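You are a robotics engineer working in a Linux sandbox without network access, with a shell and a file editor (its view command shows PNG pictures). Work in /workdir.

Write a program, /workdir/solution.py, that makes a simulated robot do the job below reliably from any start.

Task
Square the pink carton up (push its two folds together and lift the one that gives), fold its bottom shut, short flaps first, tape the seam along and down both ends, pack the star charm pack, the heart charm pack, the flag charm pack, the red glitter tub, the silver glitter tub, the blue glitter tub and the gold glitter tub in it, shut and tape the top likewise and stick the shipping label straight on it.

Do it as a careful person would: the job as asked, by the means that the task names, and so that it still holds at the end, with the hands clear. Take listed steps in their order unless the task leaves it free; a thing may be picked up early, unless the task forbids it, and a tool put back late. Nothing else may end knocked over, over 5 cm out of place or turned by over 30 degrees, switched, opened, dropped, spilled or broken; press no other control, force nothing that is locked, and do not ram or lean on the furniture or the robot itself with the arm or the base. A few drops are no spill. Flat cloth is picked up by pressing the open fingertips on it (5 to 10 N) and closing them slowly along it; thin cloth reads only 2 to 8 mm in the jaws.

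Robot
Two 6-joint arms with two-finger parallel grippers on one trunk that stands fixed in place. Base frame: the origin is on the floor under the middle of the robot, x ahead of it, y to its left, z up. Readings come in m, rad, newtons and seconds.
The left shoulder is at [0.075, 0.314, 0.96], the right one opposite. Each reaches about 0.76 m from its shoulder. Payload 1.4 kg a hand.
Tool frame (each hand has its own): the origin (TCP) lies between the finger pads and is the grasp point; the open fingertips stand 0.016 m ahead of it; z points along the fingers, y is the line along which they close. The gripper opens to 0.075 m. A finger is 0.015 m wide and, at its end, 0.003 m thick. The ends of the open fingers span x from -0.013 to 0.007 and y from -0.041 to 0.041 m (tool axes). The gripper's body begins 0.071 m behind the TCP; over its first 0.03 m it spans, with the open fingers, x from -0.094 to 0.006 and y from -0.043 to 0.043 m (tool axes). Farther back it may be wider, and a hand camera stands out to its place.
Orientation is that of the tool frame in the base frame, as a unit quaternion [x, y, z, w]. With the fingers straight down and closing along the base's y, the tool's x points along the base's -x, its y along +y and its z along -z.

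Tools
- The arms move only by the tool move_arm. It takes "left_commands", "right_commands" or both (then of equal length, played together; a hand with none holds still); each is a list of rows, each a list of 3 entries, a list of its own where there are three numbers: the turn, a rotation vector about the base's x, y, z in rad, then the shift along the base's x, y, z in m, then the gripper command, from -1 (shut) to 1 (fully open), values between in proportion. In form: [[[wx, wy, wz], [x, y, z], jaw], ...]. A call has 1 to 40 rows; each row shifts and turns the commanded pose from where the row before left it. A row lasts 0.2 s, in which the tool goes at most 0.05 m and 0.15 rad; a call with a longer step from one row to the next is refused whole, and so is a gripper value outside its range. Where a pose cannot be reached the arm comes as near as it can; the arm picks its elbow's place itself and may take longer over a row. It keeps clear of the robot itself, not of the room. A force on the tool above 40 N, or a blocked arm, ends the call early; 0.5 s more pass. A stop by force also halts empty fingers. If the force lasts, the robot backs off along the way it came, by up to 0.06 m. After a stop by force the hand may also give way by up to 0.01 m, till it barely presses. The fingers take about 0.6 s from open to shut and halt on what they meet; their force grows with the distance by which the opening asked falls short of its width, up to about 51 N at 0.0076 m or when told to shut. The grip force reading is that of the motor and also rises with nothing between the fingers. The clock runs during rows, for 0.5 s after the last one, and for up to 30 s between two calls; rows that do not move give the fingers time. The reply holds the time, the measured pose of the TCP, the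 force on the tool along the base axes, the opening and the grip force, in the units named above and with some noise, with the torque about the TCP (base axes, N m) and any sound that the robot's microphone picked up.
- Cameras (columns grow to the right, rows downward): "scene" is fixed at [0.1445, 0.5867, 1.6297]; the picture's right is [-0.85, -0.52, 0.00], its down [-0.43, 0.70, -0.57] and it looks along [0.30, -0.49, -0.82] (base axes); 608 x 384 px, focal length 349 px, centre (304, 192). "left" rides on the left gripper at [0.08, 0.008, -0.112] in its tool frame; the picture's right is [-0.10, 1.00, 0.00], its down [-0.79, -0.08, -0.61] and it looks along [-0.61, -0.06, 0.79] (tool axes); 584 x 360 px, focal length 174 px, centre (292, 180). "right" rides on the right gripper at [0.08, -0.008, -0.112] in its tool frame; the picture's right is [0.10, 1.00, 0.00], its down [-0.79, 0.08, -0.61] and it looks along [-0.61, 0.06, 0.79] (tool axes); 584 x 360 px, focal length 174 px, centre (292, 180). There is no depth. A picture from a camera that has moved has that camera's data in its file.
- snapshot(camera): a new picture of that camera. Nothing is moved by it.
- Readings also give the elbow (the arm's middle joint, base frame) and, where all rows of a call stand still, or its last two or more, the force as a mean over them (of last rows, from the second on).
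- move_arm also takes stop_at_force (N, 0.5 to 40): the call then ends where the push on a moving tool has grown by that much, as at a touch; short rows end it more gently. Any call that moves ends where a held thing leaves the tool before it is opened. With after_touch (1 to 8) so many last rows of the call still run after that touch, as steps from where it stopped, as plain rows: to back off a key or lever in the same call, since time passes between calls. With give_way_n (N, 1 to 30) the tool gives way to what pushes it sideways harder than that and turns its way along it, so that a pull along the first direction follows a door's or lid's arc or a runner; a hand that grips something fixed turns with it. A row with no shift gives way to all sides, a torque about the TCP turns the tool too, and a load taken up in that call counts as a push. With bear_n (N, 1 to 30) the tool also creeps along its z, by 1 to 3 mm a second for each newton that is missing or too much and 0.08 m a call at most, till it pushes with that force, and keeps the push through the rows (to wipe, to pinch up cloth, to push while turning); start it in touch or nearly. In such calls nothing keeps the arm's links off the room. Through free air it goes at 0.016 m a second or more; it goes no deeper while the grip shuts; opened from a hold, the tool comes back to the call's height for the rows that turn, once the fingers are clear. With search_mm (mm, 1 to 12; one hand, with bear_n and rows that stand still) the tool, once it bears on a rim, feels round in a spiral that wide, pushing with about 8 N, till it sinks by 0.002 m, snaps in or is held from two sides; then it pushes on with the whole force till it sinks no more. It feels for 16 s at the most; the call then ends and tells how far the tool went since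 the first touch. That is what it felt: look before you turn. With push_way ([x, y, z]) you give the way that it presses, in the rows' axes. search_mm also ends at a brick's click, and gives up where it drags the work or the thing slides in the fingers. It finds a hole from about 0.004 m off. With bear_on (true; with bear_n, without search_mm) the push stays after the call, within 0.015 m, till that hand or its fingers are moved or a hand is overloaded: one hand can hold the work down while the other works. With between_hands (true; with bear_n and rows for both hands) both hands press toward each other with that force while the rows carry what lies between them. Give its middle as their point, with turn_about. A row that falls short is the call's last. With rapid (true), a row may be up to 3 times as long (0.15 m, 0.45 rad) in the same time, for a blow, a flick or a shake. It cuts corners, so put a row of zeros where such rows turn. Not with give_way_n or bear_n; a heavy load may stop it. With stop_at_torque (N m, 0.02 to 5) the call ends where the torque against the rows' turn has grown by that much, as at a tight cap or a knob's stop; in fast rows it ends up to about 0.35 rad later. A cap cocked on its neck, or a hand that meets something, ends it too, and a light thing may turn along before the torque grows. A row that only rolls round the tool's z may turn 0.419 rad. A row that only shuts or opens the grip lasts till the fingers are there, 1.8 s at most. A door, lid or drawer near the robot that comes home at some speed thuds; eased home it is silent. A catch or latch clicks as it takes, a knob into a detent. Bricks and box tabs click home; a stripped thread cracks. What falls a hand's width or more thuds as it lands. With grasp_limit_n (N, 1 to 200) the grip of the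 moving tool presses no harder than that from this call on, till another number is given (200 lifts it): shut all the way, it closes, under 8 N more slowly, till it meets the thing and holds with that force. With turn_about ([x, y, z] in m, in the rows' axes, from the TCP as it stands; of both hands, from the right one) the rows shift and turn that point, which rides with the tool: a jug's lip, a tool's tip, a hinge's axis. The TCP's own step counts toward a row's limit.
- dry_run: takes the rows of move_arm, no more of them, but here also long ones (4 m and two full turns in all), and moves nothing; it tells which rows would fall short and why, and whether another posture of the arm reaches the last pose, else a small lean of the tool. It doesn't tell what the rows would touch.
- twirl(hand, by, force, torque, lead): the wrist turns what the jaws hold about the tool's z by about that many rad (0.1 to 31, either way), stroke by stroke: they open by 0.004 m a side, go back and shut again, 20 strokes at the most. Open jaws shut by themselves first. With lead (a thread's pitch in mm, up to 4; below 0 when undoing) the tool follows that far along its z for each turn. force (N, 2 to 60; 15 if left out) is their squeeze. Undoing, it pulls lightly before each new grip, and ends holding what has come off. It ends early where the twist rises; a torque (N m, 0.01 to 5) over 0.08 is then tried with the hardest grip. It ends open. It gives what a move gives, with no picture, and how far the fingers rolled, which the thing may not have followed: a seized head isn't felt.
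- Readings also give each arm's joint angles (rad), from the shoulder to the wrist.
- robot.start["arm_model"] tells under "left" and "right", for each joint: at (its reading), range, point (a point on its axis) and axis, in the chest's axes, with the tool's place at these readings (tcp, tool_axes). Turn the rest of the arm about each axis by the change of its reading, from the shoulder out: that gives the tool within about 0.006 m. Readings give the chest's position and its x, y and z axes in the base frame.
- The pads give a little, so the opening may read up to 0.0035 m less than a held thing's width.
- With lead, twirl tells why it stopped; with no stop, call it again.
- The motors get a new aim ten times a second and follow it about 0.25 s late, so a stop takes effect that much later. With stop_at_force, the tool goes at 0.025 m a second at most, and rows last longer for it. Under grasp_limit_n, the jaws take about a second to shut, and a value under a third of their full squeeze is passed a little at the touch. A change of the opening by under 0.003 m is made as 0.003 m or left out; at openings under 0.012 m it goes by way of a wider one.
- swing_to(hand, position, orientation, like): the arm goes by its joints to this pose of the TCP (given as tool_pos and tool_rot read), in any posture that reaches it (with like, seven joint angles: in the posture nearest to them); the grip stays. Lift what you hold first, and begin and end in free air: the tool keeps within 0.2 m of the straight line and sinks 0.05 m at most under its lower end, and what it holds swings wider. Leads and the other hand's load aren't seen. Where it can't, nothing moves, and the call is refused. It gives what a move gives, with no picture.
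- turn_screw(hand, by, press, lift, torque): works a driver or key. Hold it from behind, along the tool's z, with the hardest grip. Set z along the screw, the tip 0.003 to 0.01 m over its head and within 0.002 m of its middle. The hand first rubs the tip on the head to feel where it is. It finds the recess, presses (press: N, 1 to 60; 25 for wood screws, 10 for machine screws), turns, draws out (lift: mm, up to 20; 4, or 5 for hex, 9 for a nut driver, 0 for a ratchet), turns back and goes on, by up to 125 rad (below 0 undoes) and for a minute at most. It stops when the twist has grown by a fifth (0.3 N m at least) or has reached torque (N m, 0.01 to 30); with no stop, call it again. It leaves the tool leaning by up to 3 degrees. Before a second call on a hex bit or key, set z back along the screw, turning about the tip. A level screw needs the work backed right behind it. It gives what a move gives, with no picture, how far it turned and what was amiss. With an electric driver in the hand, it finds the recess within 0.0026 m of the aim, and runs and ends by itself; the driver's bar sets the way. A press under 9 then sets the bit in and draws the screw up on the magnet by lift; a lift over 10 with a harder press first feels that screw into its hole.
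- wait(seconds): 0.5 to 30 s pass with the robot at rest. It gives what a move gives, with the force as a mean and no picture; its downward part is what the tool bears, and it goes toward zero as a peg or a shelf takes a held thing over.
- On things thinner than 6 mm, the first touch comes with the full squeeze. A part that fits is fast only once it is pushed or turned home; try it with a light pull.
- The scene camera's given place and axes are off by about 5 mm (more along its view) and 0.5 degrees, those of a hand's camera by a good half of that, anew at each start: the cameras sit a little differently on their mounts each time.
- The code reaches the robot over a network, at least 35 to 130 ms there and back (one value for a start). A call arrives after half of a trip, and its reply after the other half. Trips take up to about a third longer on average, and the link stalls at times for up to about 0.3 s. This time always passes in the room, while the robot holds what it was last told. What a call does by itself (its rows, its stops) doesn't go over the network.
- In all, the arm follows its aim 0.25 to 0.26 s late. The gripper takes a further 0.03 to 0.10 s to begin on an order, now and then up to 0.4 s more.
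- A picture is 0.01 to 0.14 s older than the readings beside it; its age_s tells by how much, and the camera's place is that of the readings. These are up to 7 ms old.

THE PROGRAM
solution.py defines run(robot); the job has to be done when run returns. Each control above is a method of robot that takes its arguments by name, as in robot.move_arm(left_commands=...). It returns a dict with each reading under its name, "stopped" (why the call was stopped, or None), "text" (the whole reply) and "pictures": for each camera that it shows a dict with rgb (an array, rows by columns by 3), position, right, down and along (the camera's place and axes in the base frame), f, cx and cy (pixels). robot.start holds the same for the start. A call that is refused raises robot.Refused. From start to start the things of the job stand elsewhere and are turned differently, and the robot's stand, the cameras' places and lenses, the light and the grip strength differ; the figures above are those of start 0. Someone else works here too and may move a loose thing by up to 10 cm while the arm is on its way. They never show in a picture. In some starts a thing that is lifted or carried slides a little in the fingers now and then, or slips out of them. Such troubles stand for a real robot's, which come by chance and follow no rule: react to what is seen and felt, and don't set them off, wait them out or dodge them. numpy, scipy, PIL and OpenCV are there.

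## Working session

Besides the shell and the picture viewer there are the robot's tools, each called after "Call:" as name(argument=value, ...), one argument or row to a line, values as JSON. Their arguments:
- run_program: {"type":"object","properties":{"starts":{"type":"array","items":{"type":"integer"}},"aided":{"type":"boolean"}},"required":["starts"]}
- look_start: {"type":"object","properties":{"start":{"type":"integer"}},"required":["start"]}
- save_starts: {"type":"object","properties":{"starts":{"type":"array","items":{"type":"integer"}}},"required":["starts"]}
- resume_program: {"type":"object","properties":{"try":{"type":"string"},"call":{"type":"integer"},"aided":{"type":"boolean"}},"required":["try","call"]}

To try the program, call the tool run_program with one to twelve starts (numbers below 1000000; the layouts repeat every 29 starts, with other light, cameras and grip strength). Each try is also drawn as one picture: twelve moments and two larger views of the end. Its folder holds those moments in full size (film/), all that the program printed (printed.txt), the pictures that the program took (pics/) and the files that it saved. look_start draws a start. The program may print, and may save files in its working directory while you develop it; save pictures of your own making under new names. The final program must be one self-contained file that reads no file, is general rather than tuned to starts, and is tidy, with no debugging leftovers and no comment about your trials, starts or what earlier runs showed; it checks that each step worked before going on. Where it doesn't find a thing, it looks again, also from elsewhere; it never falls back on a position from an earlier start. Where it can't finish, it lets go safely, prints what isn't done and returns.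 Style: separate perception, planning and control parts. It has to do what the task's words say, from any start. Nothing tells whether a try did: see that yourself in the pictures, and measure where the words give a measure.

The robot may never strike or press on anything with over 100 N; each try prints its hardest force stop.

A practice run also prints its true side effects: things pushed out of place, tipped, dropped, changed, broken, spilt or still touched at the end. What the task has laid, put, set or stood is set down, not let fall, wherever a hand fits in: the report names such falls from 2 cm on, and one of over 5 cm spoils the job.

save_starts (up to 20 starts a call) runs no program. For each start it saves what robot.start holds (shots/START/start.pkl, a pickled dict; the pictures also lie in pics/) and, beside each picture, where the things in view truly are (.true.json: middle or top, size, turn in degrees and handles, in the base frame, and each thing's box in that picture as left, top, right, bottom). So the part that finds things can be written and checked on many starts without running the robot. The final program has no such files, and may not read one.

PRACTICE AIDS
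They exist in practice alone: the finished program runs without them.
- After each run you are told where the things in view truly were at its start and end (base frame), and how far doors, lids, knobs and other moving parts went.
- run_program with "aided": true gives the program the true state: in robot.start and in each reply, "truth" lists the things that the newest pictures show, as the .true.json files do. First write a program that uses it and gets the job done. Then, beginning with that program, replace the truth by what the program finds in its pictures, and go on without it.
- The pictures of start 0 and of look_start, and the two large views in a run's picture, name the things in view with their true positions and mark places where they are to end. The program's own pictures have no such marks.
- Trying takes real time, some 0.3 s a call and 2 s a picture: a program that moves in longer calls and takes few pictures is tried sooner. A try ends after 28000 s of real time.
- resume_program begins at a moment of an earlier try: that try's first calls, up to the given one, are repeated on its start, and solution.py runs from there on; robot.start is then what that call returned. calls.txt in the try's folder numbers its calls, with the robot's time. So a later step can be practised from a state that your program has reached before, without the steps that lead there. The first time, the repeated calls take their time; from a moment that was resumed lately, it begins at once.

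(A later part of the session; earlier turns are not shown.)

```bash
cd /workdir && cp sol_b9.py solution.py; for d in $(ls -d runs/08*); do echo "=== $d"; grep -v "^$\|heard': 'thud'}\|forced" $d/printed.txt | cut -c1-190; done
```

```text
=== runs/080_start172
[229] 207 l(-1,4,0) r(-2,2,-2) C(590,-169,866) y97 t90 bbf=-17 bw=93 lbf=68 lw=87 rbf=70 rw=87
[232] 208 l(-2,3,0) r(0,0,0) C(590,-169,866) y97 t90 bbf=-17 bw=93 lbf=68 lw=87 rbf=70 rw=87
[234] 210 l(-2,1,-1) r(0,0,0) C(590,-169,866) y97 t90 bbf=-17 bw=93 lbf=68 rbf=70 rw=87
[235] 211 l(1,0,-2) r(0,1,0) C(590,-169,866) y97 t90 bbf=-17 bw=93 lbf=68 rbf=70 rw=87
[237] 212 l(1,-2,1) r(0,1,0) C(594,-168,867) y96 t90 bbf=-17 bw=91 fbf=5 lbf=68 rbf=70 rw=89
[238] 181 l(1,-2,1) r(-5,-2,1) C(594,-168,867) y97 t90 bbf=-17 bw=91 fbf=5 lbf=68 lw=89 rbf=70 rw=89
[239] 183 l(1,-2,1) r(-1,3,1) C(594,-168,867) y97 t90 bbf=-17 bw=91 fbf=5 lbf=79 lw=89 rbf=70 rw=89
[240] 183 l(1,-2,1) r(-1,4,1) C(594,-169,866) y97 t90 bbf=-17 bw=90 fbf=5 lbf=88 rbf=82 rw=90
[242] 183 l(1,-2,1) r(-1,1,-2) C(594,-169,866) y97 t90 bbf=-17 bw=90 fbf=5 lbf=99 rbf=101 rw=90
[242] 183 l(1,-2,1) r(-1,0,-3) C(594,-169,866) y97 t90 bbf=-17 bw=90 fbf=5 lbf=99 rbf=102 rw=90
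[244] 186 l(1,-3,0) r(-2,-1,-3) C(593,-169,866) y97 t90 bbf=-17 bw=90 fbf=14 lbf=99 rbf=102 rw=90
[245] 186 l(-1,-4,0) r(-1,-1,-4) C(593,-170,866) y97 t90 bbf=-17 bw=90 fbf=30 lbf=100 rbf=103 rw=90
[246] 186 l(0,-2,0) r(-1,-2,-4) C(593,-170,866) y97 t90 bbf=-17 bw=90 fbf=45 lbf=100 rbf=103 rw=90
[248] 188 l(3,1,1) r(6,2,1) C(600,-166,868) y99 t91 bbf=-17 bw=91 fbf=46 lbf=88 rbf=86 rw=89
[250] 189 l(3,1,0) r(1,4,2) C(600,-166,868) y99 t91 bbf=-17 bw=91 fbf=46 lbf=88 rbf=86 rw=89
[251] 191 l(2,2,-1) r(1,4,2) C(599,-164,866) y99 t90 bbf=-17 bw=91 fbf=58 lbf=88 rbf=87 rw=89
[252] 191 l(0,1,-2) r(1,4,2) C(599,-163,866) y99 t90 bbf=-17 bw=91 fbf=71 lbf=89 rbf=88 rw=89
[254] 193 l(4,0,4) r(1,4,2) C(603,-166,872) y99 t92 bbf=-17 bw=91 fbf=39 lbf=87 rbf=84 rw=89
[255] 217 l(4,0,0) r(1,4,2) C(602,-166,871) y99 t92 bbf=-17 bw=91 fbf=39 lbf=87 rbf=84 rw=89
[256] 217 l(-5,-6,-1) r(1,4,1) C(578,-157,867) y107 t90 bbf=-17 bw=91 fbf=38 lbf=87 rbf=84 rw=89
[258] 217 l(-3,-3,-2) r(0,4,1) C(571,-130,866) y123 t90 bbf=-17 bw=91 fbf=38 lbf=87 rbf=84 rw=89
[259] 217 l(0,2,-1) r(0,4,1) C(558,-105,867) y138 t90 bbf=-17 bw=91 fbf=38 lbf=87 rbf=84 rw=89
[260] 217 l(0,3,-1) r(0,4,1) C(558,-103,867) y139 t90 bbf=-17 bw=91 fbf=38 lbf=87 rbf=84 rw=89
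[261] 218 l(-1,1,-1) r(0,4,1) C(558,-103,866) y139 t90 bbf=-17 bw=91 fbf=33 lbf=87 rbf=83 rw=89
[263] 218 l(1,-3,-1) r(0,4,1) C(557,-102,866) y139 t90 bbf=-17 bw=91 fbf=33 lbf=87 rbf=83 rw=89
[265] 219 l(4,0,3) r(0,2,1) C(557,-102,866) y139 t90 bbf=-17 bw=91 fbf=33 lbf=87 lw=89 rbf=83 rw=89
[330] RECOVERED
=== runs/080_start174
[350] DROP
[379] gun (443,-460,790) y127 a-90 true (443,-460,789) y128.0 t90
   drag (65,47) [408] gun (535,-430,769) y101 a0 true (535,-430,769) y102.0 t0
[441] RECOVERED
[449] DROP
[481] gun (498,-331,769) y108 a0 true (475,-355,789) y139.0 t90
[505] gun (473,-357,790) y139 a-90 true (475,-355,789) y139.0 t90
## c354 ['recover:80', 'retrieve:362', 'lay_aside:315', 'carry_to:297', 'take:222']
Trying again to x: the tape gun has fallen over.
[537] gun (493,-333,769) y111 a0 true (475,-355,789) y139.0 t90
[561] gun (473,-358,790) y139 a-90 true (475,-355,789) y139.0 t90
## c387 ['recover:80', 'retrieve:362', 'lay_aside:315', 'carry_to:297', 'take:222']
Trying again to x: the tape gun has fallen over.
[592] gun (495,-332,769) y110 a0 true (475,-355,789) y139.0 t90
[616] gun (473,-358,790) y139 a-90 true (475,-355,789) y139.0 t90
## c420 ['recover:80', 'retrieve:362', 'lay_aside:315', 'carry_to:297', 'take:222']
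Giving up: the tape gun has fallen over. Not done: x; x; put.
=== runs/080_start179
      ! {'stopped': 'stopped in row 5 (right hand): the force on the tool passed its limit at 40 N (the readings are from after the stop); the commanded pose is now the measured 
## c110 ['cleared:55', 'square:70', 'move:140', 'play:163']
Trying again to square the carton up: the arm was stopped: stopped in row 5 (right hand): the force on the tool passed its limit at 40 N (the readings are from after the stop); the commanded
[187] lying (502,-187) y-78 l82 f(-1,3,0,3) C(502,-189,742) y-79 t0 bw=172 lw=8
      ! {'stopped': 'stopped in row 4 (right hand): the held thing left the tool; the commanded pose is now the measured one', 'stopped in row 4 (right hand)': 'the held thing le
[432] DROP
[466] gun (567,-350,769) y-157 a0 true (565,-354,769) y-157.0 t0
   drag (-85,-85) [497] gun (489,-442,769) y-158 a0 true (487,-444,769) y-158.0 t0
[534] RECOVERED
[542] DROP
[574] gun (549,-521,769) y74 a0 true (548,-520,769) y76.0 t0
   swing  [608] gun (486,-476,769) y6 a0 true (486,-476,769) y7.0 t0
[642] RECOVERED
[647] DROP
      ! {'right hand out of reach, approached as far as the arm can': "row 1 (row 1: the arm can't take that pose from this posture; short by 0.0 m and 0.087 rad)"}
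## c439 ['go:19', 'travel:222', 'move:140', 'play:163']
Trying again to x: the arm was stopped: right hand out of reach, approached as far as the arm can.
[684] gun (596,-452,790) y138 a-90 true (594,-452,789) y136.0 t90
## c460 ['recover:77', 'let_go:72', 'put:287', 'gun:162', 'expect:18']
Trying again to x: the tape gun has fallen over.
[718] gun (596,-452,790) y138 a-90 true (594,-452,789) y136.0 t90
   drag (-55,-58) [748] gun (547,-491,767) y152 a180 true (551,-489,767) y150.0 t176
   drag (-80,0) [776] gun (482,-490,767) y165 a180 true (483,-487,767) y163.0 t176
   swing  [811] gun (481,-452,767) y-116 a180 true (480,-451,767) y-116.0 t176
   tip  [842] gun (481,-452,767) y-115 a180 true (480,-451,767) y-116.0 t176
[887] gun (528,-512,790) y-63 a-90 true (527,-514,789) y-62.0 t90
   tip  [927] gun (556,-500,769) y-65 a0 true (556,-502,769) y-65.0 t0
[963] RECOVERED
=== runs/080_start183
[376] DROP
[408] gun (638,-503,790) y97 a-90 true (641,-501,789) y96.0 t90
   drag (-79,-9) [440] gun (584,-499,767) y106 a180 true (587,-500,767) y105.0 t176
   swing  [474] gun (546,-484,767) y25 a180 true (547,-485,767) y24.0 t176
   tip  [520] gun (539,-508,790) y-10 a-90 true (539,-509,789) y-11.0 t90
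   tip  [560] gun (548,-486,769) y-37 a0 true (548,-485,769) y-38.0 t0
[598] RECOVERED
[603] DROP
[634] gun (476,-319,769) y111 a0 true (461,-337,789) y134.0 t90
[660] gun (478,-315,769) y109 a0 true (461,-337,789) y134.0 t90
      ! {'stopped': 'stopped in row 2 (right hand): the force on the tool passed its limit at 59 N (the readings are from after the stop); the commanded pose is now the measured 
## c430 ['recover:80', 'retrieve:362', 'lay_aside:315', 'carry_to:297', 'take:230']
Trying again to x: the arm was stopped: stopped in row 2 (right hand): the force on the tool passed its limit at 59 N (the readings are from after the stop); the commanded pose is now the me
[704] gun (461,-297,769) y109 a0 true (446,-319,789) y133.0 t90
[728] gun (459,-301,769) y111 a0 true (446,-319,789) y133.0 t90
      ! {'stopped': 'stopped in row 2 (right hand): the force on the tool passed its limit at 56 N (the readings are from after the stop); the commanded pose is now the measured 
## c471 ['take_for_taping:247', 'carry_to:297', 'take:230', 'descend:27', 'move:140']
Trying again to x: the arm was stopped: stopped in row 2 (right hand): the force on the tool passed its limit at 56 N (the readings are from after the stop); the commanded pose is now the me
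## c491 ['take_for_taping:247', 'carry_to:297', 'take:231', 'grip:45', 'expect:18']
Giving up: the right hand missed the tape gun. Not done: x; x; put.
=== runs/080_start187
      ! {'stopped': 'stopped in row 19 (right hand): the held thing left the tool; the commanded pose is now the measured one', 'stopped in row 19 (right hand)': 'the held thing 
## c254 ['go:19', 'travel:222', 'move:140', 'play:163']
Trying again to x: the arm was stopped: stopped in row 19 (right hand): the held thing left the tool; the commanded pose is now the measured one.
[382] gun (652,-440,769) y70 a0 true (653,-441,769) y71.0 t0
   drag (-116,-31) [413] gun (542,-470,769) y75 a0 true (540,-474,769) y77.0 t0
[464] gun (561,-462,769) y44 a0 true (561,-463,769) y45.0 t0
[478] RECOVERED
[485] DROP
[517] gun (552,-444,769) y101 a0 true (552,-445,769) y102.0 t0
   swing  [550] gun (468,-427,769) y36 a0 true (469,-428,769) y36.0 t0
[596] gun (533,-468,769) y50 a0 true (533,-469,769) y50.0 t0
[610] RECOVERED
## c411 ['go:19', 'travel:216', 'expect:18']
Trying again to x: the right hand can't reach where it has to go.
[621] DROP
[654] gun (588,-383,790) y164 a-90 true (588,-382,789) y163.0 t90
   drag (-22,-77) [687] gun (589,-391,790) y166 a-90 true (591,-392,789) y165.0 t90
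   drag (-20,-77) [720] gun (591,-394,790) y166 a-90 true (593,-395,789) y166.0 t90
   drag (-19,-78) [753] gun (592,-403,790) y170 a-90 true (593,-403,789) y169.0 t90
   drag (-15,-79) [785] gun (576,-460,767) y-177 a180 true (576,-460,767) y-178.0 t176
   swing  [820] gun (544,-347,767) y-103 a180 true (545,-347,767) y-103.0 t176
   tip  [867] gun (595,-514,790) y-91 a-90 true (596,-518,789) y-91.0 t90
   tip  [909] gun (614,-485,769) y-92 a0 true (616,-489,769) y-93.0 t0
[937] gun (614,-486,769) y-92 a0 true (616,-489,769) y-93.0 t0
[973] RECOVERED
=== runs/080_start199
## c66 ['make_room:63', 'make_room:196', 'clear:178', '<genexpr>:178', 'put_by:172']
Trying again to make room: the left hand missed the star charm pack.
[134] lying (428,-277) y-97 l89 f(-2,4,-1,-1) C(431,-277,742) y-97 t0 bw=178
[426] DROP
[457] gun (638,-640,790) y125 a-90 true (647,-637,789) y124.0 t90
## c317 ['recover:80', 'retrieve:365', 'coax:344', 'expect:18']
Trying again to x: the tape gun can't be got at.
[490] gun (640,-638,790) y125 a-90 true (647,-637,789) y124.0 t90
## c337 ['recover:80', 'retrieve:365', 'coax:344', 'expect:18']
Trying again to x: the tape gun can't be got at.
[522] gun (638,-640,790) y125 a-90 true (647,-637,789) y124.0 t90
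## c357 ['recover:80', 'retrieve:365', 'coax:344', 'expect:18']
Giving up: the tape gun can't be got at. Not done: x; x; x; put.
=== runs/080_start207
[370] DROP
[400] gun (491,-515,790) y105 a-90 true (496,-512,789) y105.0 t90
   drag (77,20) [430] gun (566,-506,769) y96 a0 true (567,-504,769) y98.0 t0
   drag (-120,0) [459] gun (442,-503,769) y101 a0 true (444,-502,769) y102.0 t0
[490] RECOVERED
[498] DROP
      ! {'right hand out of reach, approached as far as the arm can': "row 1 (row 1: the arm can't take that pose from this posture; short by 0.0 m and 0.105 rad)"}
## c350 ['go:19', 'travel:222', 'move:140', 'play:163']
Trying again to x: the arm was stopped: right hand out of reach, approached as far as the arm can.
[533] gun (477,-329,769) y104 a0 true (463,-348,789) y127.0 t90
[570] gun (477,-329,769) y104 a0 true (463,-348,789) y127.0 t90
      ! {'stopped': 'stopped in row 2 (right hand): the force on the tool passed its limit at 40 N (the readings are from after the stop); the commanded pose is now the measured 
## c396 ['take_for_taping:247', 'carry_to:297', 'take:230', 'descend:25', 'track:185']
Trying again to x: the arm was stopped: stopped in row 2 (right hand): the force on the tool passed its limit at 40 N (the readings are from after the stop); the commanded pose is now the me
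[614] gun (481,-320,769) y100 a0 true (461,-346,789) y126.0 t90
      ! {'stopped': 'stopped in row 2 (right hand): the force on the tool passed its limit at 56 N (the readings are from after the stop); the commanded pose is now the measured 
## c424 ['take_for_taping:247', 'carry_to:297', 'take:230', 'descend:27', 'move:140']
Trying again to x: the arm was stopped: stopped in row 2 (right hand): the force on the tool passed its limit at 56 N (the readings are from after the stop); the commanded pose is now the me
[660] gun (476,-301,769) y99 a0 true (455,-329,789) y126.0 t90
[683] gun (475,-303,769) y99 a0 true (455,-329,789) y126.0 t90
      ! {'stopped': 'stopped in row 2 (right hand): the force on the tool passed its limit at 40 N (the readings are from after the stop); the commanded pose is now the measured 
## c466 ['take_for_taping:247', 'carry_to:297', 'take:230', 'descend:25', 'track:185']
Giving up: the arm was stopped: stopped in row 2 (right hand): the force on the tool passed its limit at 40 N (the readings are from after the stop); the commanded pose is now the measured o
```

```bash
cd /workdir && ls && wc -l prog/*.py && grep -n "def lost_gun" -A70 prog/*.py | head -150
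```

```text
__pycache__
build.py
calib.pkl
calib.py
calib2.py
calib3.py
cks.py
corr.pkl
dev.py
dry.py
dry_more.py
e1.py
e2.py
e3.py
e4.py
e5.py
e70.py
e71.py
e72.py
e73.py
e74.py
e75.py
e76.py
e77.py
e78.py
e79.py
e80.py
ed.py
edges.pkl
evh.py
evp.py
evt.py
fa.py
fa2.py
fa3.py
fake.py
fake2.py
fin.py
fk.py
gd.py
gh.py
gi.py
gt.py
gv.py
inside.py
inside2.py
lay.py
mont.py
pics
plan_view.py
poses.pkl
pp.sh
pr.sh
probe78.py
probe80.py
probe_gun.py
prog
prog_b1
prog_b10
prog_b2
prog_b3
prog_b4
prog_b5
prog_b6
prog_b7
prog_b8
prog_b9
pv.py
rect.py
replay.py
rs.py
rs2.py
runs
rw.py
seg.sh
sh.py
shots
show.py
sol_b6.py
sol_b8.py
sol_b9.py
solution.py
src
start0
stray.py
stub.py
t1.py
t10.py
t11.py
t12.py
t13.py
t14.py
t15.py
t16.py
t17.py
t18.py
t19.py
t2.py
t20.py
t21.py
t22.py
t23.py
t24.py
t25.py
t26.py
t27.py
t28.py
t29.py
t2b.py
t3.py
t30.py
t31.py
t32.py
t33.py
t34.py
t35.py
t36.py
t37.py
t38.py
t39.py
t4.py
t40.py
t41.py
t42.py
t43.py
t44.py
t45.py
t46.py
t47.py
t48.py
t5.py
t50.py
t51.py
t52.py
t5b.py
t6.py
t60.py
t61.py
t62.py
t63.py
t64.py
t65.py
t66.py
t67.py
t68.py
t69.py
t7.py
t70.py
t71.py
t8.py
t80.py
t81.py
t82.py
t83.py
t84.py
t85.py
t86.py
t87.py
t88.py
t89.py
t9.py
t90.py
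t91.py
t92.py
t93.py
tl.sh
top.py
tp.py
tr.sh
tv.py
tw.sh
up.py
v
v2.py
vk.py
vv.py
vw.py
worlds.pkl
worlds_old.pkl
worlds_pre.pkl
   247 prog/a_geometry.py
   252 prog/b_things.py
   289 prog/c_sight.py
   297 prog/d_finders.py
    65 prog/e_routes.py
   792 prog/f_poses.py
   227 prog/g_rig.py
   198 prog/h_eyes.py
   368 prog/i_carry.py
   253 prog/j_folds.py
    76 prog/k_turn.py
   164 prog/l_tape.py
    70 prog/m_pack.py
    76 prog/n_label.py
   115 prog/z_job.py
  3489 total
prog/h_eyes.py:164:    def lost_gun(self):
prog/h_eyes.py-165-        """The pose of the gun, wherever and however it lies, as it is seen from all round and then from above."""
prog/h_eyes.py-166-        solids = self.scene.solids()
prog/h_eyes.py-167-        views = [self.view("scene"), *self.tour("right", ROUND_GUN + OVER_GUN[:1], solids)]
prog/h_eyes.py-168-        G = find_gun(views, Gun.ATTITUDES)
prog/h_eyes.py-169-        if G is not None:
prog/h_eyes.py-170-            hand, T = overhead(apply(G, Gun.GRIP)[:2], solids + Gun.solids(G))
prog/h_eyes.py-171-            hand, T = (hand, T) if room(hand, T) > 0.05 else ("right", OVER_GUN[1])
prog/h_eyes.py-172-            G = find_gun(views + self.tour(hand, [T], solids + Gun.solids(G)), Gun.ATTITUDES)
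prog/h_eyes.py-173-        expect(G is not None, "the tape gun is not found")
prog/h_eyes.py-174-        return G
prog/h_eyes.py-175-
prog/h_eyes.py-176-    def label(self):
prog/h_eyes.py-177-        """Looks closely at the label on its feeder, and farther round if it isn't there."""
prog/h_eyes.py-178-        scene = self.scene
prog/h_eyes.py-179-        target = vec(*scene.label.place, TABLE + LABEL.height)
prog/h_eyes.py-180-        options = [eye(target, 0.23, pointing(yaw, pitch)) for pitch in (30, 40, 50) for yaw in (-15, -30)]
prog/h_eyes.py-181-        self.rig.travel({"left": max(options, key=lambda T: merit("left", [T], scene.solids(), 0.075))}, scene.solids(), OPEN)
prog/h_eyes.py-182-        label, score = find_thing([self.view("left")], LABEL, scene.label.place - 0.02, scene.label.place + 0.02)
prog/h_eyes.py-183-        if score < 0.75:
prog/h_eyes.py-184-            label, score = find_thing([self.view("scene"), *self.tour("left", OVER_GOODS, scene.solids())], LABEL, *LABEL_AREA)
prog/h_eyes.py-185-        expect(score > 0.75, "the shipping label is not found")
prog/h_eyes.py-186-        scene.label = label
prog/h_eyes.py-187-
prog/h_eyes.py-188-    def label_on_feeder(self):
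prog/h_eyes.py-189-        """Tells whether the left hand, which is above the dark feeder, still sees white on it."""
prog/h_eyes.py-190-        view, label = self.view("left"), self.scene.label
prog/h_eyes.py-191-        rgb, seen = view.lookup(apply(upright(label.place, wrap(label.yaw, 180)), grid((0, -0.022), (0.04, 0.024), LABEL.height, 0.004)))
prog/h_eyes.py-192-        return seen.any() and (rgb[seen].min(1) > 0.7 * view.table_grey()).mean() > 0.5
prog/h_eyes.py-193-
prog/h_eyes.py-194-    def label_on(self, carton):
prog/h_eyes.py-195-        """The label on the carton's top as the latest views of the carton show it, or None."""
prog/h_eyes.py-196-        place = Sticker.place(carton)[:3, 3]
prog/h_eyes.py-197-        label, score = find_thing(self.latest, LABEL, place[:2] - 0.02, place[:2] + 0.02, base=place[2] - LABEL.height)
prog/h_eyes.py-198-        return label if score > 0.42 else None
```

```bash
cd /workdir && grep -n "def retrieve" -A140 prog/*.py | cut -d- -f3- | head -260
```

```text
prog/i_carry.py:354:    def retrieve(self, keep_out):
        """If the gun has fallen, finds it, gets it to lie right and lays it out of the way."""
        scene = self.scene
        if scene.gun is not None and Gun.attitude(scene.gun) == 0:
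            return
        scene.gun = self.eyes.lost_gun()
        for _ in range(8):
            if Gun.attitude(scene.gun) == 0:
                return self.lay_aside(keep_out)
            plan = Tipping(scene)
            if plan.rest is None:
                self.coax()
            else:
                self.tip(plan)
        raise Trouble("the tape gun doesn't come to lie right")
```

```bash
cd /workdir && sed -n 150,368p prog/i_carry.py; grep -n "def find_gun" -A60 prog/d_finders.py; grep -n "def without" -A14 prog/c_sight.py; grep -n "lost_gun\|def gun" prog/*.py; sed -n 140,163p prog/h_eyes.py
```

```text
        if without is GOODS:
            needed = swept(hand, [options[hand][0]], opening_for(thing))
            for other in list(scene.goods.values()):
                if other.kind != kind and clearance(footprint(other), needed) < 0:
                    self.shift(other.kind, other.place, keep_out + needed, nested=True)
        return hand if best_grasp(hand, thing, scene.solids("table", kind))[1] > BRUSHING else None

    def shift(self, kind, wanted, keep_out, fits=lambda thing: 1.0, nested=False):
        """Sets a thing down on the table as near as can be to the place wanted; tells whether any place fitted."""
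        scene, hand = self.scene, self.reach_for(kind, keep_out, nested)
        thing, solids = scene.goods[kind], scene.solids("table", kind)
        places = free_places(thing, scene, wanted, keep_out)
        if hand is None or best_release(hand, thing, best_grasp(hand, thing, solids)[0], places, solids, fits)[0] is None:
            return False
        self.go({OTHER[hand]: REST[OTHER[hand]]})
        thing, T = self.take(hand, kind, lambda thing: best_grasp(hand, thing, scene.solids("table", kind)))
        there, release = best_release(hand, thing, T, places, solids, fits)
        self.set_down(hand, *((thing, T) if there is None else (there, release)))
        return True

    def put_by(self, kind, keep_out):
        """Sets a thing down behind the handover, where it is easily got at later."""
        return self.shift(kind, self.scene.handover() + [0.13, 0.05], keep_out, partial(access, scene=self.scene))

    def clear(self, keep_out, *but):
        """Moves the goods out of the given solids, the leftmost first, as far as that can be done."""
        for _ in range(2 * len(GOODS)):
            inside = [thing for thing in self.scene.goods.values() if thing.kind not in but and clearance(footprint(thing), keep_out) < 0]
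            if not any(self.put_by(thing.kind, keep_out) for thing in sorted(inside, key=lambda thing: -thing.place[1])):
                break

    def hand_over(self, kind, keep_out, fits):
        """Clears the handover and sets a thing down there, in two goes if one grasp won't do."""
        spot = self.scene.handover()
        self.clear(keep_out + [Solid(upright(spot, 0), (-0.1, -0.08, 0), (0.065, 0.07, 0.1))], kind)
        if not self.shift(kind, spot, keep_out, fits) and self.shift(kind, spot, keep_out):
            self.shift(kind, spot, keep_out, fits)

    def make_room(self, keep_out):
        """Moves the goods out of the way, and also those that the standing carton would cut off."""
        scene = self.scene
        for kind, thing in list(scene.goods.items()):
            if all(best_grasp(hand, thing, STAND + scene.clutter)[1] < BRUSHING for hand in HANDS):
                scene.decoys += (scene.goods.pop(kind),)
        if scene.missing():
            self.eyes.goods(scene.missing())
        self.clear(keep_out)
        for kind in GOODS:
            thing = scene.goods[kind]
            if (access(thing, scene) < 0.26 or clearance(footprint(thing), keep_out) < 0) and not self.put_by(kind, keep_out):
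                self.hand_over(kind, keep_out, partial(access, scene=scene))
        expect(min(clearance(footprint(thing), keep_out) for thing in scene.goods.values()) > -0.015, "the goods stay in the way")


class Gunner(Worker):
    """Handles the tape gun with the right hand.

    `held` is the tool's pose in the gun's frame; `berth` is where the gun is kept between its uses.
    """

    held = berth = None

    @staticmethod
    def lies_at(G, place, distance, angle):
        return np.less(gap(G, place), (distance, np.radians(angle))).all()

    def take(self, grip):
        scene = self.scene
        width = Gun.WIDTH if abs(grip[1, 1]) > 0.5 else Gun.THICKNESS
        for _ in range(4):
            before = scene.gun
            self.go({"right": hover(before @ grip)}, jaw_for(width + 0.037))
            self.eyes.gun(before)
            if self.lies_at(scene.gun, before, 0.015, 15):
                break
        else:
            raise Trouble("the tape gun is not where it was seen")
        seen = scene.gun
        if gap(self.rig.aim("right"), hover(seen @ grip))[0] > 0.03:
            self.go({"right": hover(seen @ grip)}, jaw_for(width + 0.037))
        expect(self.descend("right", seen @ grip) < 0.009, "something is in the way of the fingers at the tape gun")
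        self.grip("right", SHUT, width - 0.006, width + 0.005, "the tape gun")
        self.hold(grip @ frame((inv(seen @ grip) @ self.rig.pose("right"))[:3, 3] * [1, 0, 1]))
        scene.gun, scene.home = None, seen if self.berth is None else scene.home
        if self.berth is None or not self.lies_at(seen, self.berth, 0.03, 20):
            self.berth = seen
        self.rig.move({"right": shifted(seen @ grip, 0.04 * Z)}, speed=0.1)

    def hold(self, held, share=1.0):
        self.held = held
        self.rig.hands["right"].carry(Gun.spheres(inv(held)), share * Gun.WEIGHT, *apply(inv(held), [Gun.BALANCE, Gun.ROLLER]))

    def take_for_taping(self, keep_out):
        """Takes the gun up the other way round, after turning it on the table if it doesn't lie handily for that."""
        if gun_merit(self.scene.gun, TAPING, self.scene) < 0.3:
            berth = gun_berth(self.scene, keep_out, taping=True)
            expect(berth is not None, "there is no room to turn the tape gun")
            self.carry_to(berth)
        self.take(gun_grip(TAPING))

    def holds(self):
        return self.rig.opening("right") > Gun.WIDTH - 0.006

    def take_stock(self):
        """The hands that still hold the gun."""
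        if self.held is not None and not self.holds():
            self.rig.hands["right"].carry()
            self.held = None
        return [] if self.held is None else ["right"]

    def gauge(self):
        """Sees with the hand's own camera just how the gun sits in the fingers."""
        expect(self.holds(), "the tape gun has slipped out")
        view = self.eyes.view("right")
        T = view.pose @ inv(self.rig.hands["right"].bias.mount)
        G = gun_in_hand(view, T @ inv(self.held))
        expect(G is not None, "the tape gun has turned in the fingers")
        self.hold(inv(G) @ T)

    def lower(self, G):
        """Lets the table take over the gun's weight; returns the hand's pose."""
        T = G @ self.held
        above = first_in_reach("right", shifted(T, 0.04 * Z), shifted(backed(T, 0.02), 0.015 * Z))
        self.go({"right": above})
        if (early := self.settle("right", [blend(T, above, 0.55), shifted(T, 0.011 * Z)])) is not None:
            T = early
        self.hold(self.held, 0.4)
        self.rig.move({"right": T}, speed=0.03, hold=1)
        self.hold(self.held, 0.0)
        self.rig.relax("right")
        self.rig.move({"right": T})
        self.held, self.scene.gun, self.berth = None, G, G
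        return T

    def put(self, G):
        T = self.lower(G)
        self.let_go("right", jaw_for(0.06), first_in_reach("right", hover(T), shifted(backed(T, 0.045), 0.02 * Z), backed(T, 0.05)))
        self.eyes.gun(G)

    def carry_to(self, goal):
        """Lays the gun in a pose, changing the grip on the way if need be."""
        for _ in range(6):
            if best_way(self.scene.gun, self.scene)[1] < BRUSHING:
                self.coax()
                continue
            G = stopover(goal, self.scene)
            expect(G is not None, "there is no room to turn the tape gun")
            self.take(gun_grip(best_way(G, self.scene)[0]))
            self.put(G)
            if G is goal:
                return
        raise Trouble("the tape gun can't be brought to its place")

    def put_back(self):
        for _ in range(3):
            if self.lies_at(self.scene.gun, self.scene.home, 0.02, 12):
                return
            self.carry_to(self.scene.home)
        raise Trouble("the tape gun is not back in its place")

    def lay_aside(self, keep_out):
        """Lays the gun out of the way; if it can be done, so that it is ready for taping."""
        berth = gun_berth(self.scene, keep_out, taping=True)
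        berth = gun_berth(self.scene, keep_out, taping=False) if berth is None else berth
        expect(berth is not None, "there is no room for the tape gun")
        self.carry_to(berth)

    def make_room(self, keep_out, slack=0.0):
        if clearance(Gun.spheres(self.scene.gun), keep_out) < -slack:
            self.lay_aside(keep_out)

    def swing(self, arc):
        self.go({"right": hover(arc[0])}, SHUT)
        self.descend("right", arc[0])
        for T in arc[1:]:
            self.rig.track({"right": T}, speed=0.08)
        self.let_go("right", SHUT, [blend(*arc[-2:], 0.6), hover(blend(*arc[-2:], 0.6))])

    def drag(self, start, end):
        rig, push = self.rig, (-5 if Gun.on_edge(self.scene.gun) else -10) * Z
        self.go({"right": shifted(start, 0.04 * Z)}, SHUT)
        rig.track({"right": shifted(start, 0.012 * Z)}, speed=0.1)
        rig.move({"right": (start, push)}, speed=0.04)
        for share in (0.3, 0.65, 1.0):
            rig.move({"right": (blend(start, end, share), push + 0.4 * abs(push[2]) * unit((end - start)[:3, 3]))}, speed=0.06)
        self.let_go("right", SHUT, shifted(end, 0.04 * Z))

    def coax(self):
        """Draws a gun that can't be taken as it lies onto the open table, or swings its handle round toward the robot."""
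        arc, value = swinging(self.scene)
        path = dragging(self.scene) if value < 0.31 or Gun.on_edge(self.scene.gun) else None
        if path is not None:
            self.drag(*path)
        else:
            expect(value > BRUSHING, "the tape gun can't be got at")
            self.swing(arc)
        self.scene.gun = self.eyes.lost_gun()

    def tip(self, plan):
        self.take(plan.grip)
        self.lower(plan.rest @ plan.lean)
        self.let_go("right", jaw_for(Tipping.OPENING), plan.release(plan.rest)[1:])
        self.scene.gun = self.eyes.lost_gun()

    def retrieve(self, keep_out):
        """If the gun has fallen, finds it, gets it to lie right and lays it out of the way."""
        scene = self.scene
        if scene.gun is not None and Gun.attitude(scene.gun) == 0:
            return
        scene.gun = self.eyes.lost_gun()
        for _ in range(8):
            if Gun.attitude(scene.gun) == 0:
                return self.lay_aside(keep_out)
            plan = Tipping(scene)
            if plan.rest is None:
                self.coax()
            else:
                self.tip(plan)
        raise Trouble("the tape gun doesn't come to lie right")
246:def find_gun(views, rolls):
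247-    """The pose of the gun, anywhere on the right hand's side of the table and at any of the given rolls; or None."""
248-    middle = vec(-0.095, Gun.GRIP[1], 0)
249-    handle = middle + np.outer(np.linspace(-0.05, 0.04, 7), X)
250-    rim = [Gun.HUB + 0.045 * vec(cos(angle), sin(angle), 0) for angle in range(30, 151, 20)]
251-    spots = grid((0.2, -0.9), (0.78, -0.05), TABLE + 0.026, 0.008).reshape(-1, 3)
252-    spots, found = spots[np.argsort(-colour_share(views, "blue", spots))[:250]], []
253-    for roll in rolls:
254-        turned = [upright((0, 0), yaw) @ Gun.lying(roll) for yaw in range(0, 360, 6)]
255-        poses = np.array([shifted(G, (spot - apply(G, middle)) * [1, 1, 0]) for G in turned for spot in spots])
256-        blue, orange = (colour_share(views, colour, points @ poses[:, :3, :3].swapaxes(1, 2) + poses[:, None, :3, 3]).mean(1)
257-                        for colour, points in (("blue", handle), ("orange", rim)))
258-        score = blue * (0.4 + orange)
259-        for _ in range(4):
260-            best = poses[score.argmax()]
261-            found.append(fit_gun(views, fit_gun(views, best)))
262-            score[np.linalg.norm((poses - best)[:, :3] @ vec(0.06, 0, 0, 1), axis=1) < 0.03] = 0
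263-    areas = [gun_areas(views, G).sum(1) for G in found]
264-    G, (seen, coloured) = max(zip(found, areas), key=lambda option: option[1] @ (-0.5, 1))
265-    return G if coloured > max(0.5 * seen, 0.003) else None
266-
267-
268-TABLE_AREA = (0.17, -0.95), (0.9, 0.6)
269-
270-
271-def table_edges(views):
272-    """The x of the table's front edge and the y of its left one."""
273-    plan = Plan(views, *TABLE_AREA, TABLE, 0.004)
274-    wood = plan.layer("wood")[:, 70:-70].mean(1)
275-    front = plan.points[np.flatnonzero(wood[:80] > 0.5 * wood.max()).max(), 0, 0] + plan.step
276-    strip = plan.layer("table")[abs(plan.points[:, 0, 0] - front - 0.02) < 0.013].mean(0)
277-    falling = np.convolve(strip, np.repeat([-1, 1], 10), "same") * (abs(plan.points[0, :, 1] - 0.39) < 0.17)
278-    return front, plan.points[0, falling.argmax(), 1]
279-
280-
281-def find_clutter(views, front, side, known):
282-    """Boxes round what stands on the table besides the known solids."""
283-    plan = Plan(views, *TABLE_AREA, TABLE, 0.004)
284-    cover = np.minimum(plan.layer("not table"), Plan(views, *TABLE_AREA, TABLE + 0.05, plan.step).layer("not table"))
285-    taken = (cv2.blur(cover, (3, 3)) > 0.4) & (abs(plan.points[..., 0] - front - 0.225) < 0.205) & (plan.points[..., 1] < side)
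286-    for solid in known:
287-        taken &= solid.distance(plan.points) > 0.012 + min(0.06, 1.1 * (solid.corners()[:, 2].max() - TABLE))
288-    taken = cv2.morphologyEx(np.uint8(taken), cv2.MORPH_CLOSE, np.ones((3, 3)))
289-    count, labels = cv2.connectedComponents(cv2.morphologyEx(taken, cv2.MORPH_OPEN, np.ones((5, 5))))
290-    solids = []
291-    for blob in (plan.points[labels == label] for label in range(1, count)):
292-        low, size = blob.min(0), np.ptp(blob, axis=0)
293-        if size[1] > 0.3 and low[0] > front + 0.3:
294-            solids.append(Solid(frame(low, rot(Y, 18)), (0, 0, 0), (0.1, size[1], 0.31)))
295-        elif len(blob) > 80:
296-            solids.append(Solid(frame(low), (0, 0, 0), size + (0.075 if low[1] > 0 else 0.1) * Z))
297-    return solids
77:    def without(self, parts):
78-        """A copy in which some convex parts hide what lies behind them."""
79-        other = copy.copy(self)
80-        other.clear = self.clear.copy()
81-        other.hide(parts, margin=2)
82-        return other
83-
84-    def above_row(self, row):
85-        """A copy in which all that lies above a row is in sight."""
86-        other = copy.copy(self)
87-        other.clear = np.zeros_like(self.clear)
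88-        other.clear[2:row, 2:-2] = 1
89-        return other
90-
91-    def lookup(self, points):
prog/d_finders.py:211:def gun_areas(views, G):
prog/d_finders.py:222:def gun_near(views, guess):
prog/d_finders.py:229:def gun_in_hand(view, guess):
prog/f_poses.py:254:def gun_grip(way):
prog/f_poses.py:259:def gun_merit(G, way, scene):
prog/f_poses.py:276:def gun_place(scene, keep_out, judge, yaws, roll=0):
prog/f_poses.py:293:def gun_berth(scene, keep_out, taping):
prog/f_poses.py:640:    def gun(self, station, out=0.0):
prog/h_eyes.py:158:    def gun(self, guess):
prog/h_eyes.py:161:        self.scene.gun = self.lost_gun() if seen is None else seen
prog/h_eyes.py:164:    def lost_gun(self):
prog/i_carry.py:346:        self.scene.gun = self.eyes.lost_gun()
prog/i_carry.py:352:        self.scene.gun = self.eyes.lost_gun()
prog/i_carry.py:359:        scene.gun = self.eyes.lost_gun()
prog/l_tape.py:24:    def gun(self):
prog/z_job.py:59:    def gun_aside(self):
        """Those of the goods that are seen to stand in the open carton."""
        carton, solids = self.scene.carton, self.scene.solids()
        self.rig.travel({"left": REST["left"], "right": over_carton("right", carton, solids)}, solids, OPEN)
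        taken = [Stowage.way(carton, kind)[-1][:2, 3] for kind in self.scene.packed]
        views, span = [self.view("right")], vec(0.07, 0.1)
        return [kind for kind in kinds if find_thing(views, kind, carton.place - span, carton.place + span, taken, TABLE + Stowage.FLOOR)[1] > 0.55]

    def thing(self, hand, thing):
        """A thing as a hand above it sees it: about where it was, unless it plainly stands farther off; or None."""
        if thing.fallen:
            return thing
        views, taken = [self.view(hand)], [other.place for other in self.scene.goods.values() if other.kind != thing.kind]
        seen, score = find_thing(views, thing.kind, thing.place - 0.02, thing.place + 0.02, taken)
        if score < 0.75 and (moved := find_thing(views, thing.kind, thing.place - 0.11, thing.place + 0.11, taken))[1] > 0.8:
            seen, score = moved
        turn = wrap(seen.yaw - thing.yaw, thing.kind.symmetry) if thing.kind.symmetry else 0.0
        return replace(seen, yaw=thing.yaw + turn) if score > 0.52 else None

    def gun(self, guess):
        """Looks at the gun under the right hand, and farther round if it isn't there."""
        seen = gun_near([self.view("right")], guess)
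        self.scene.gun = self.lost_gun() if seen is None else seen
        expect(Gun.attitude(self.scene.gun) == Gun.attitude(guess), "the tape gun has fallen over")
```

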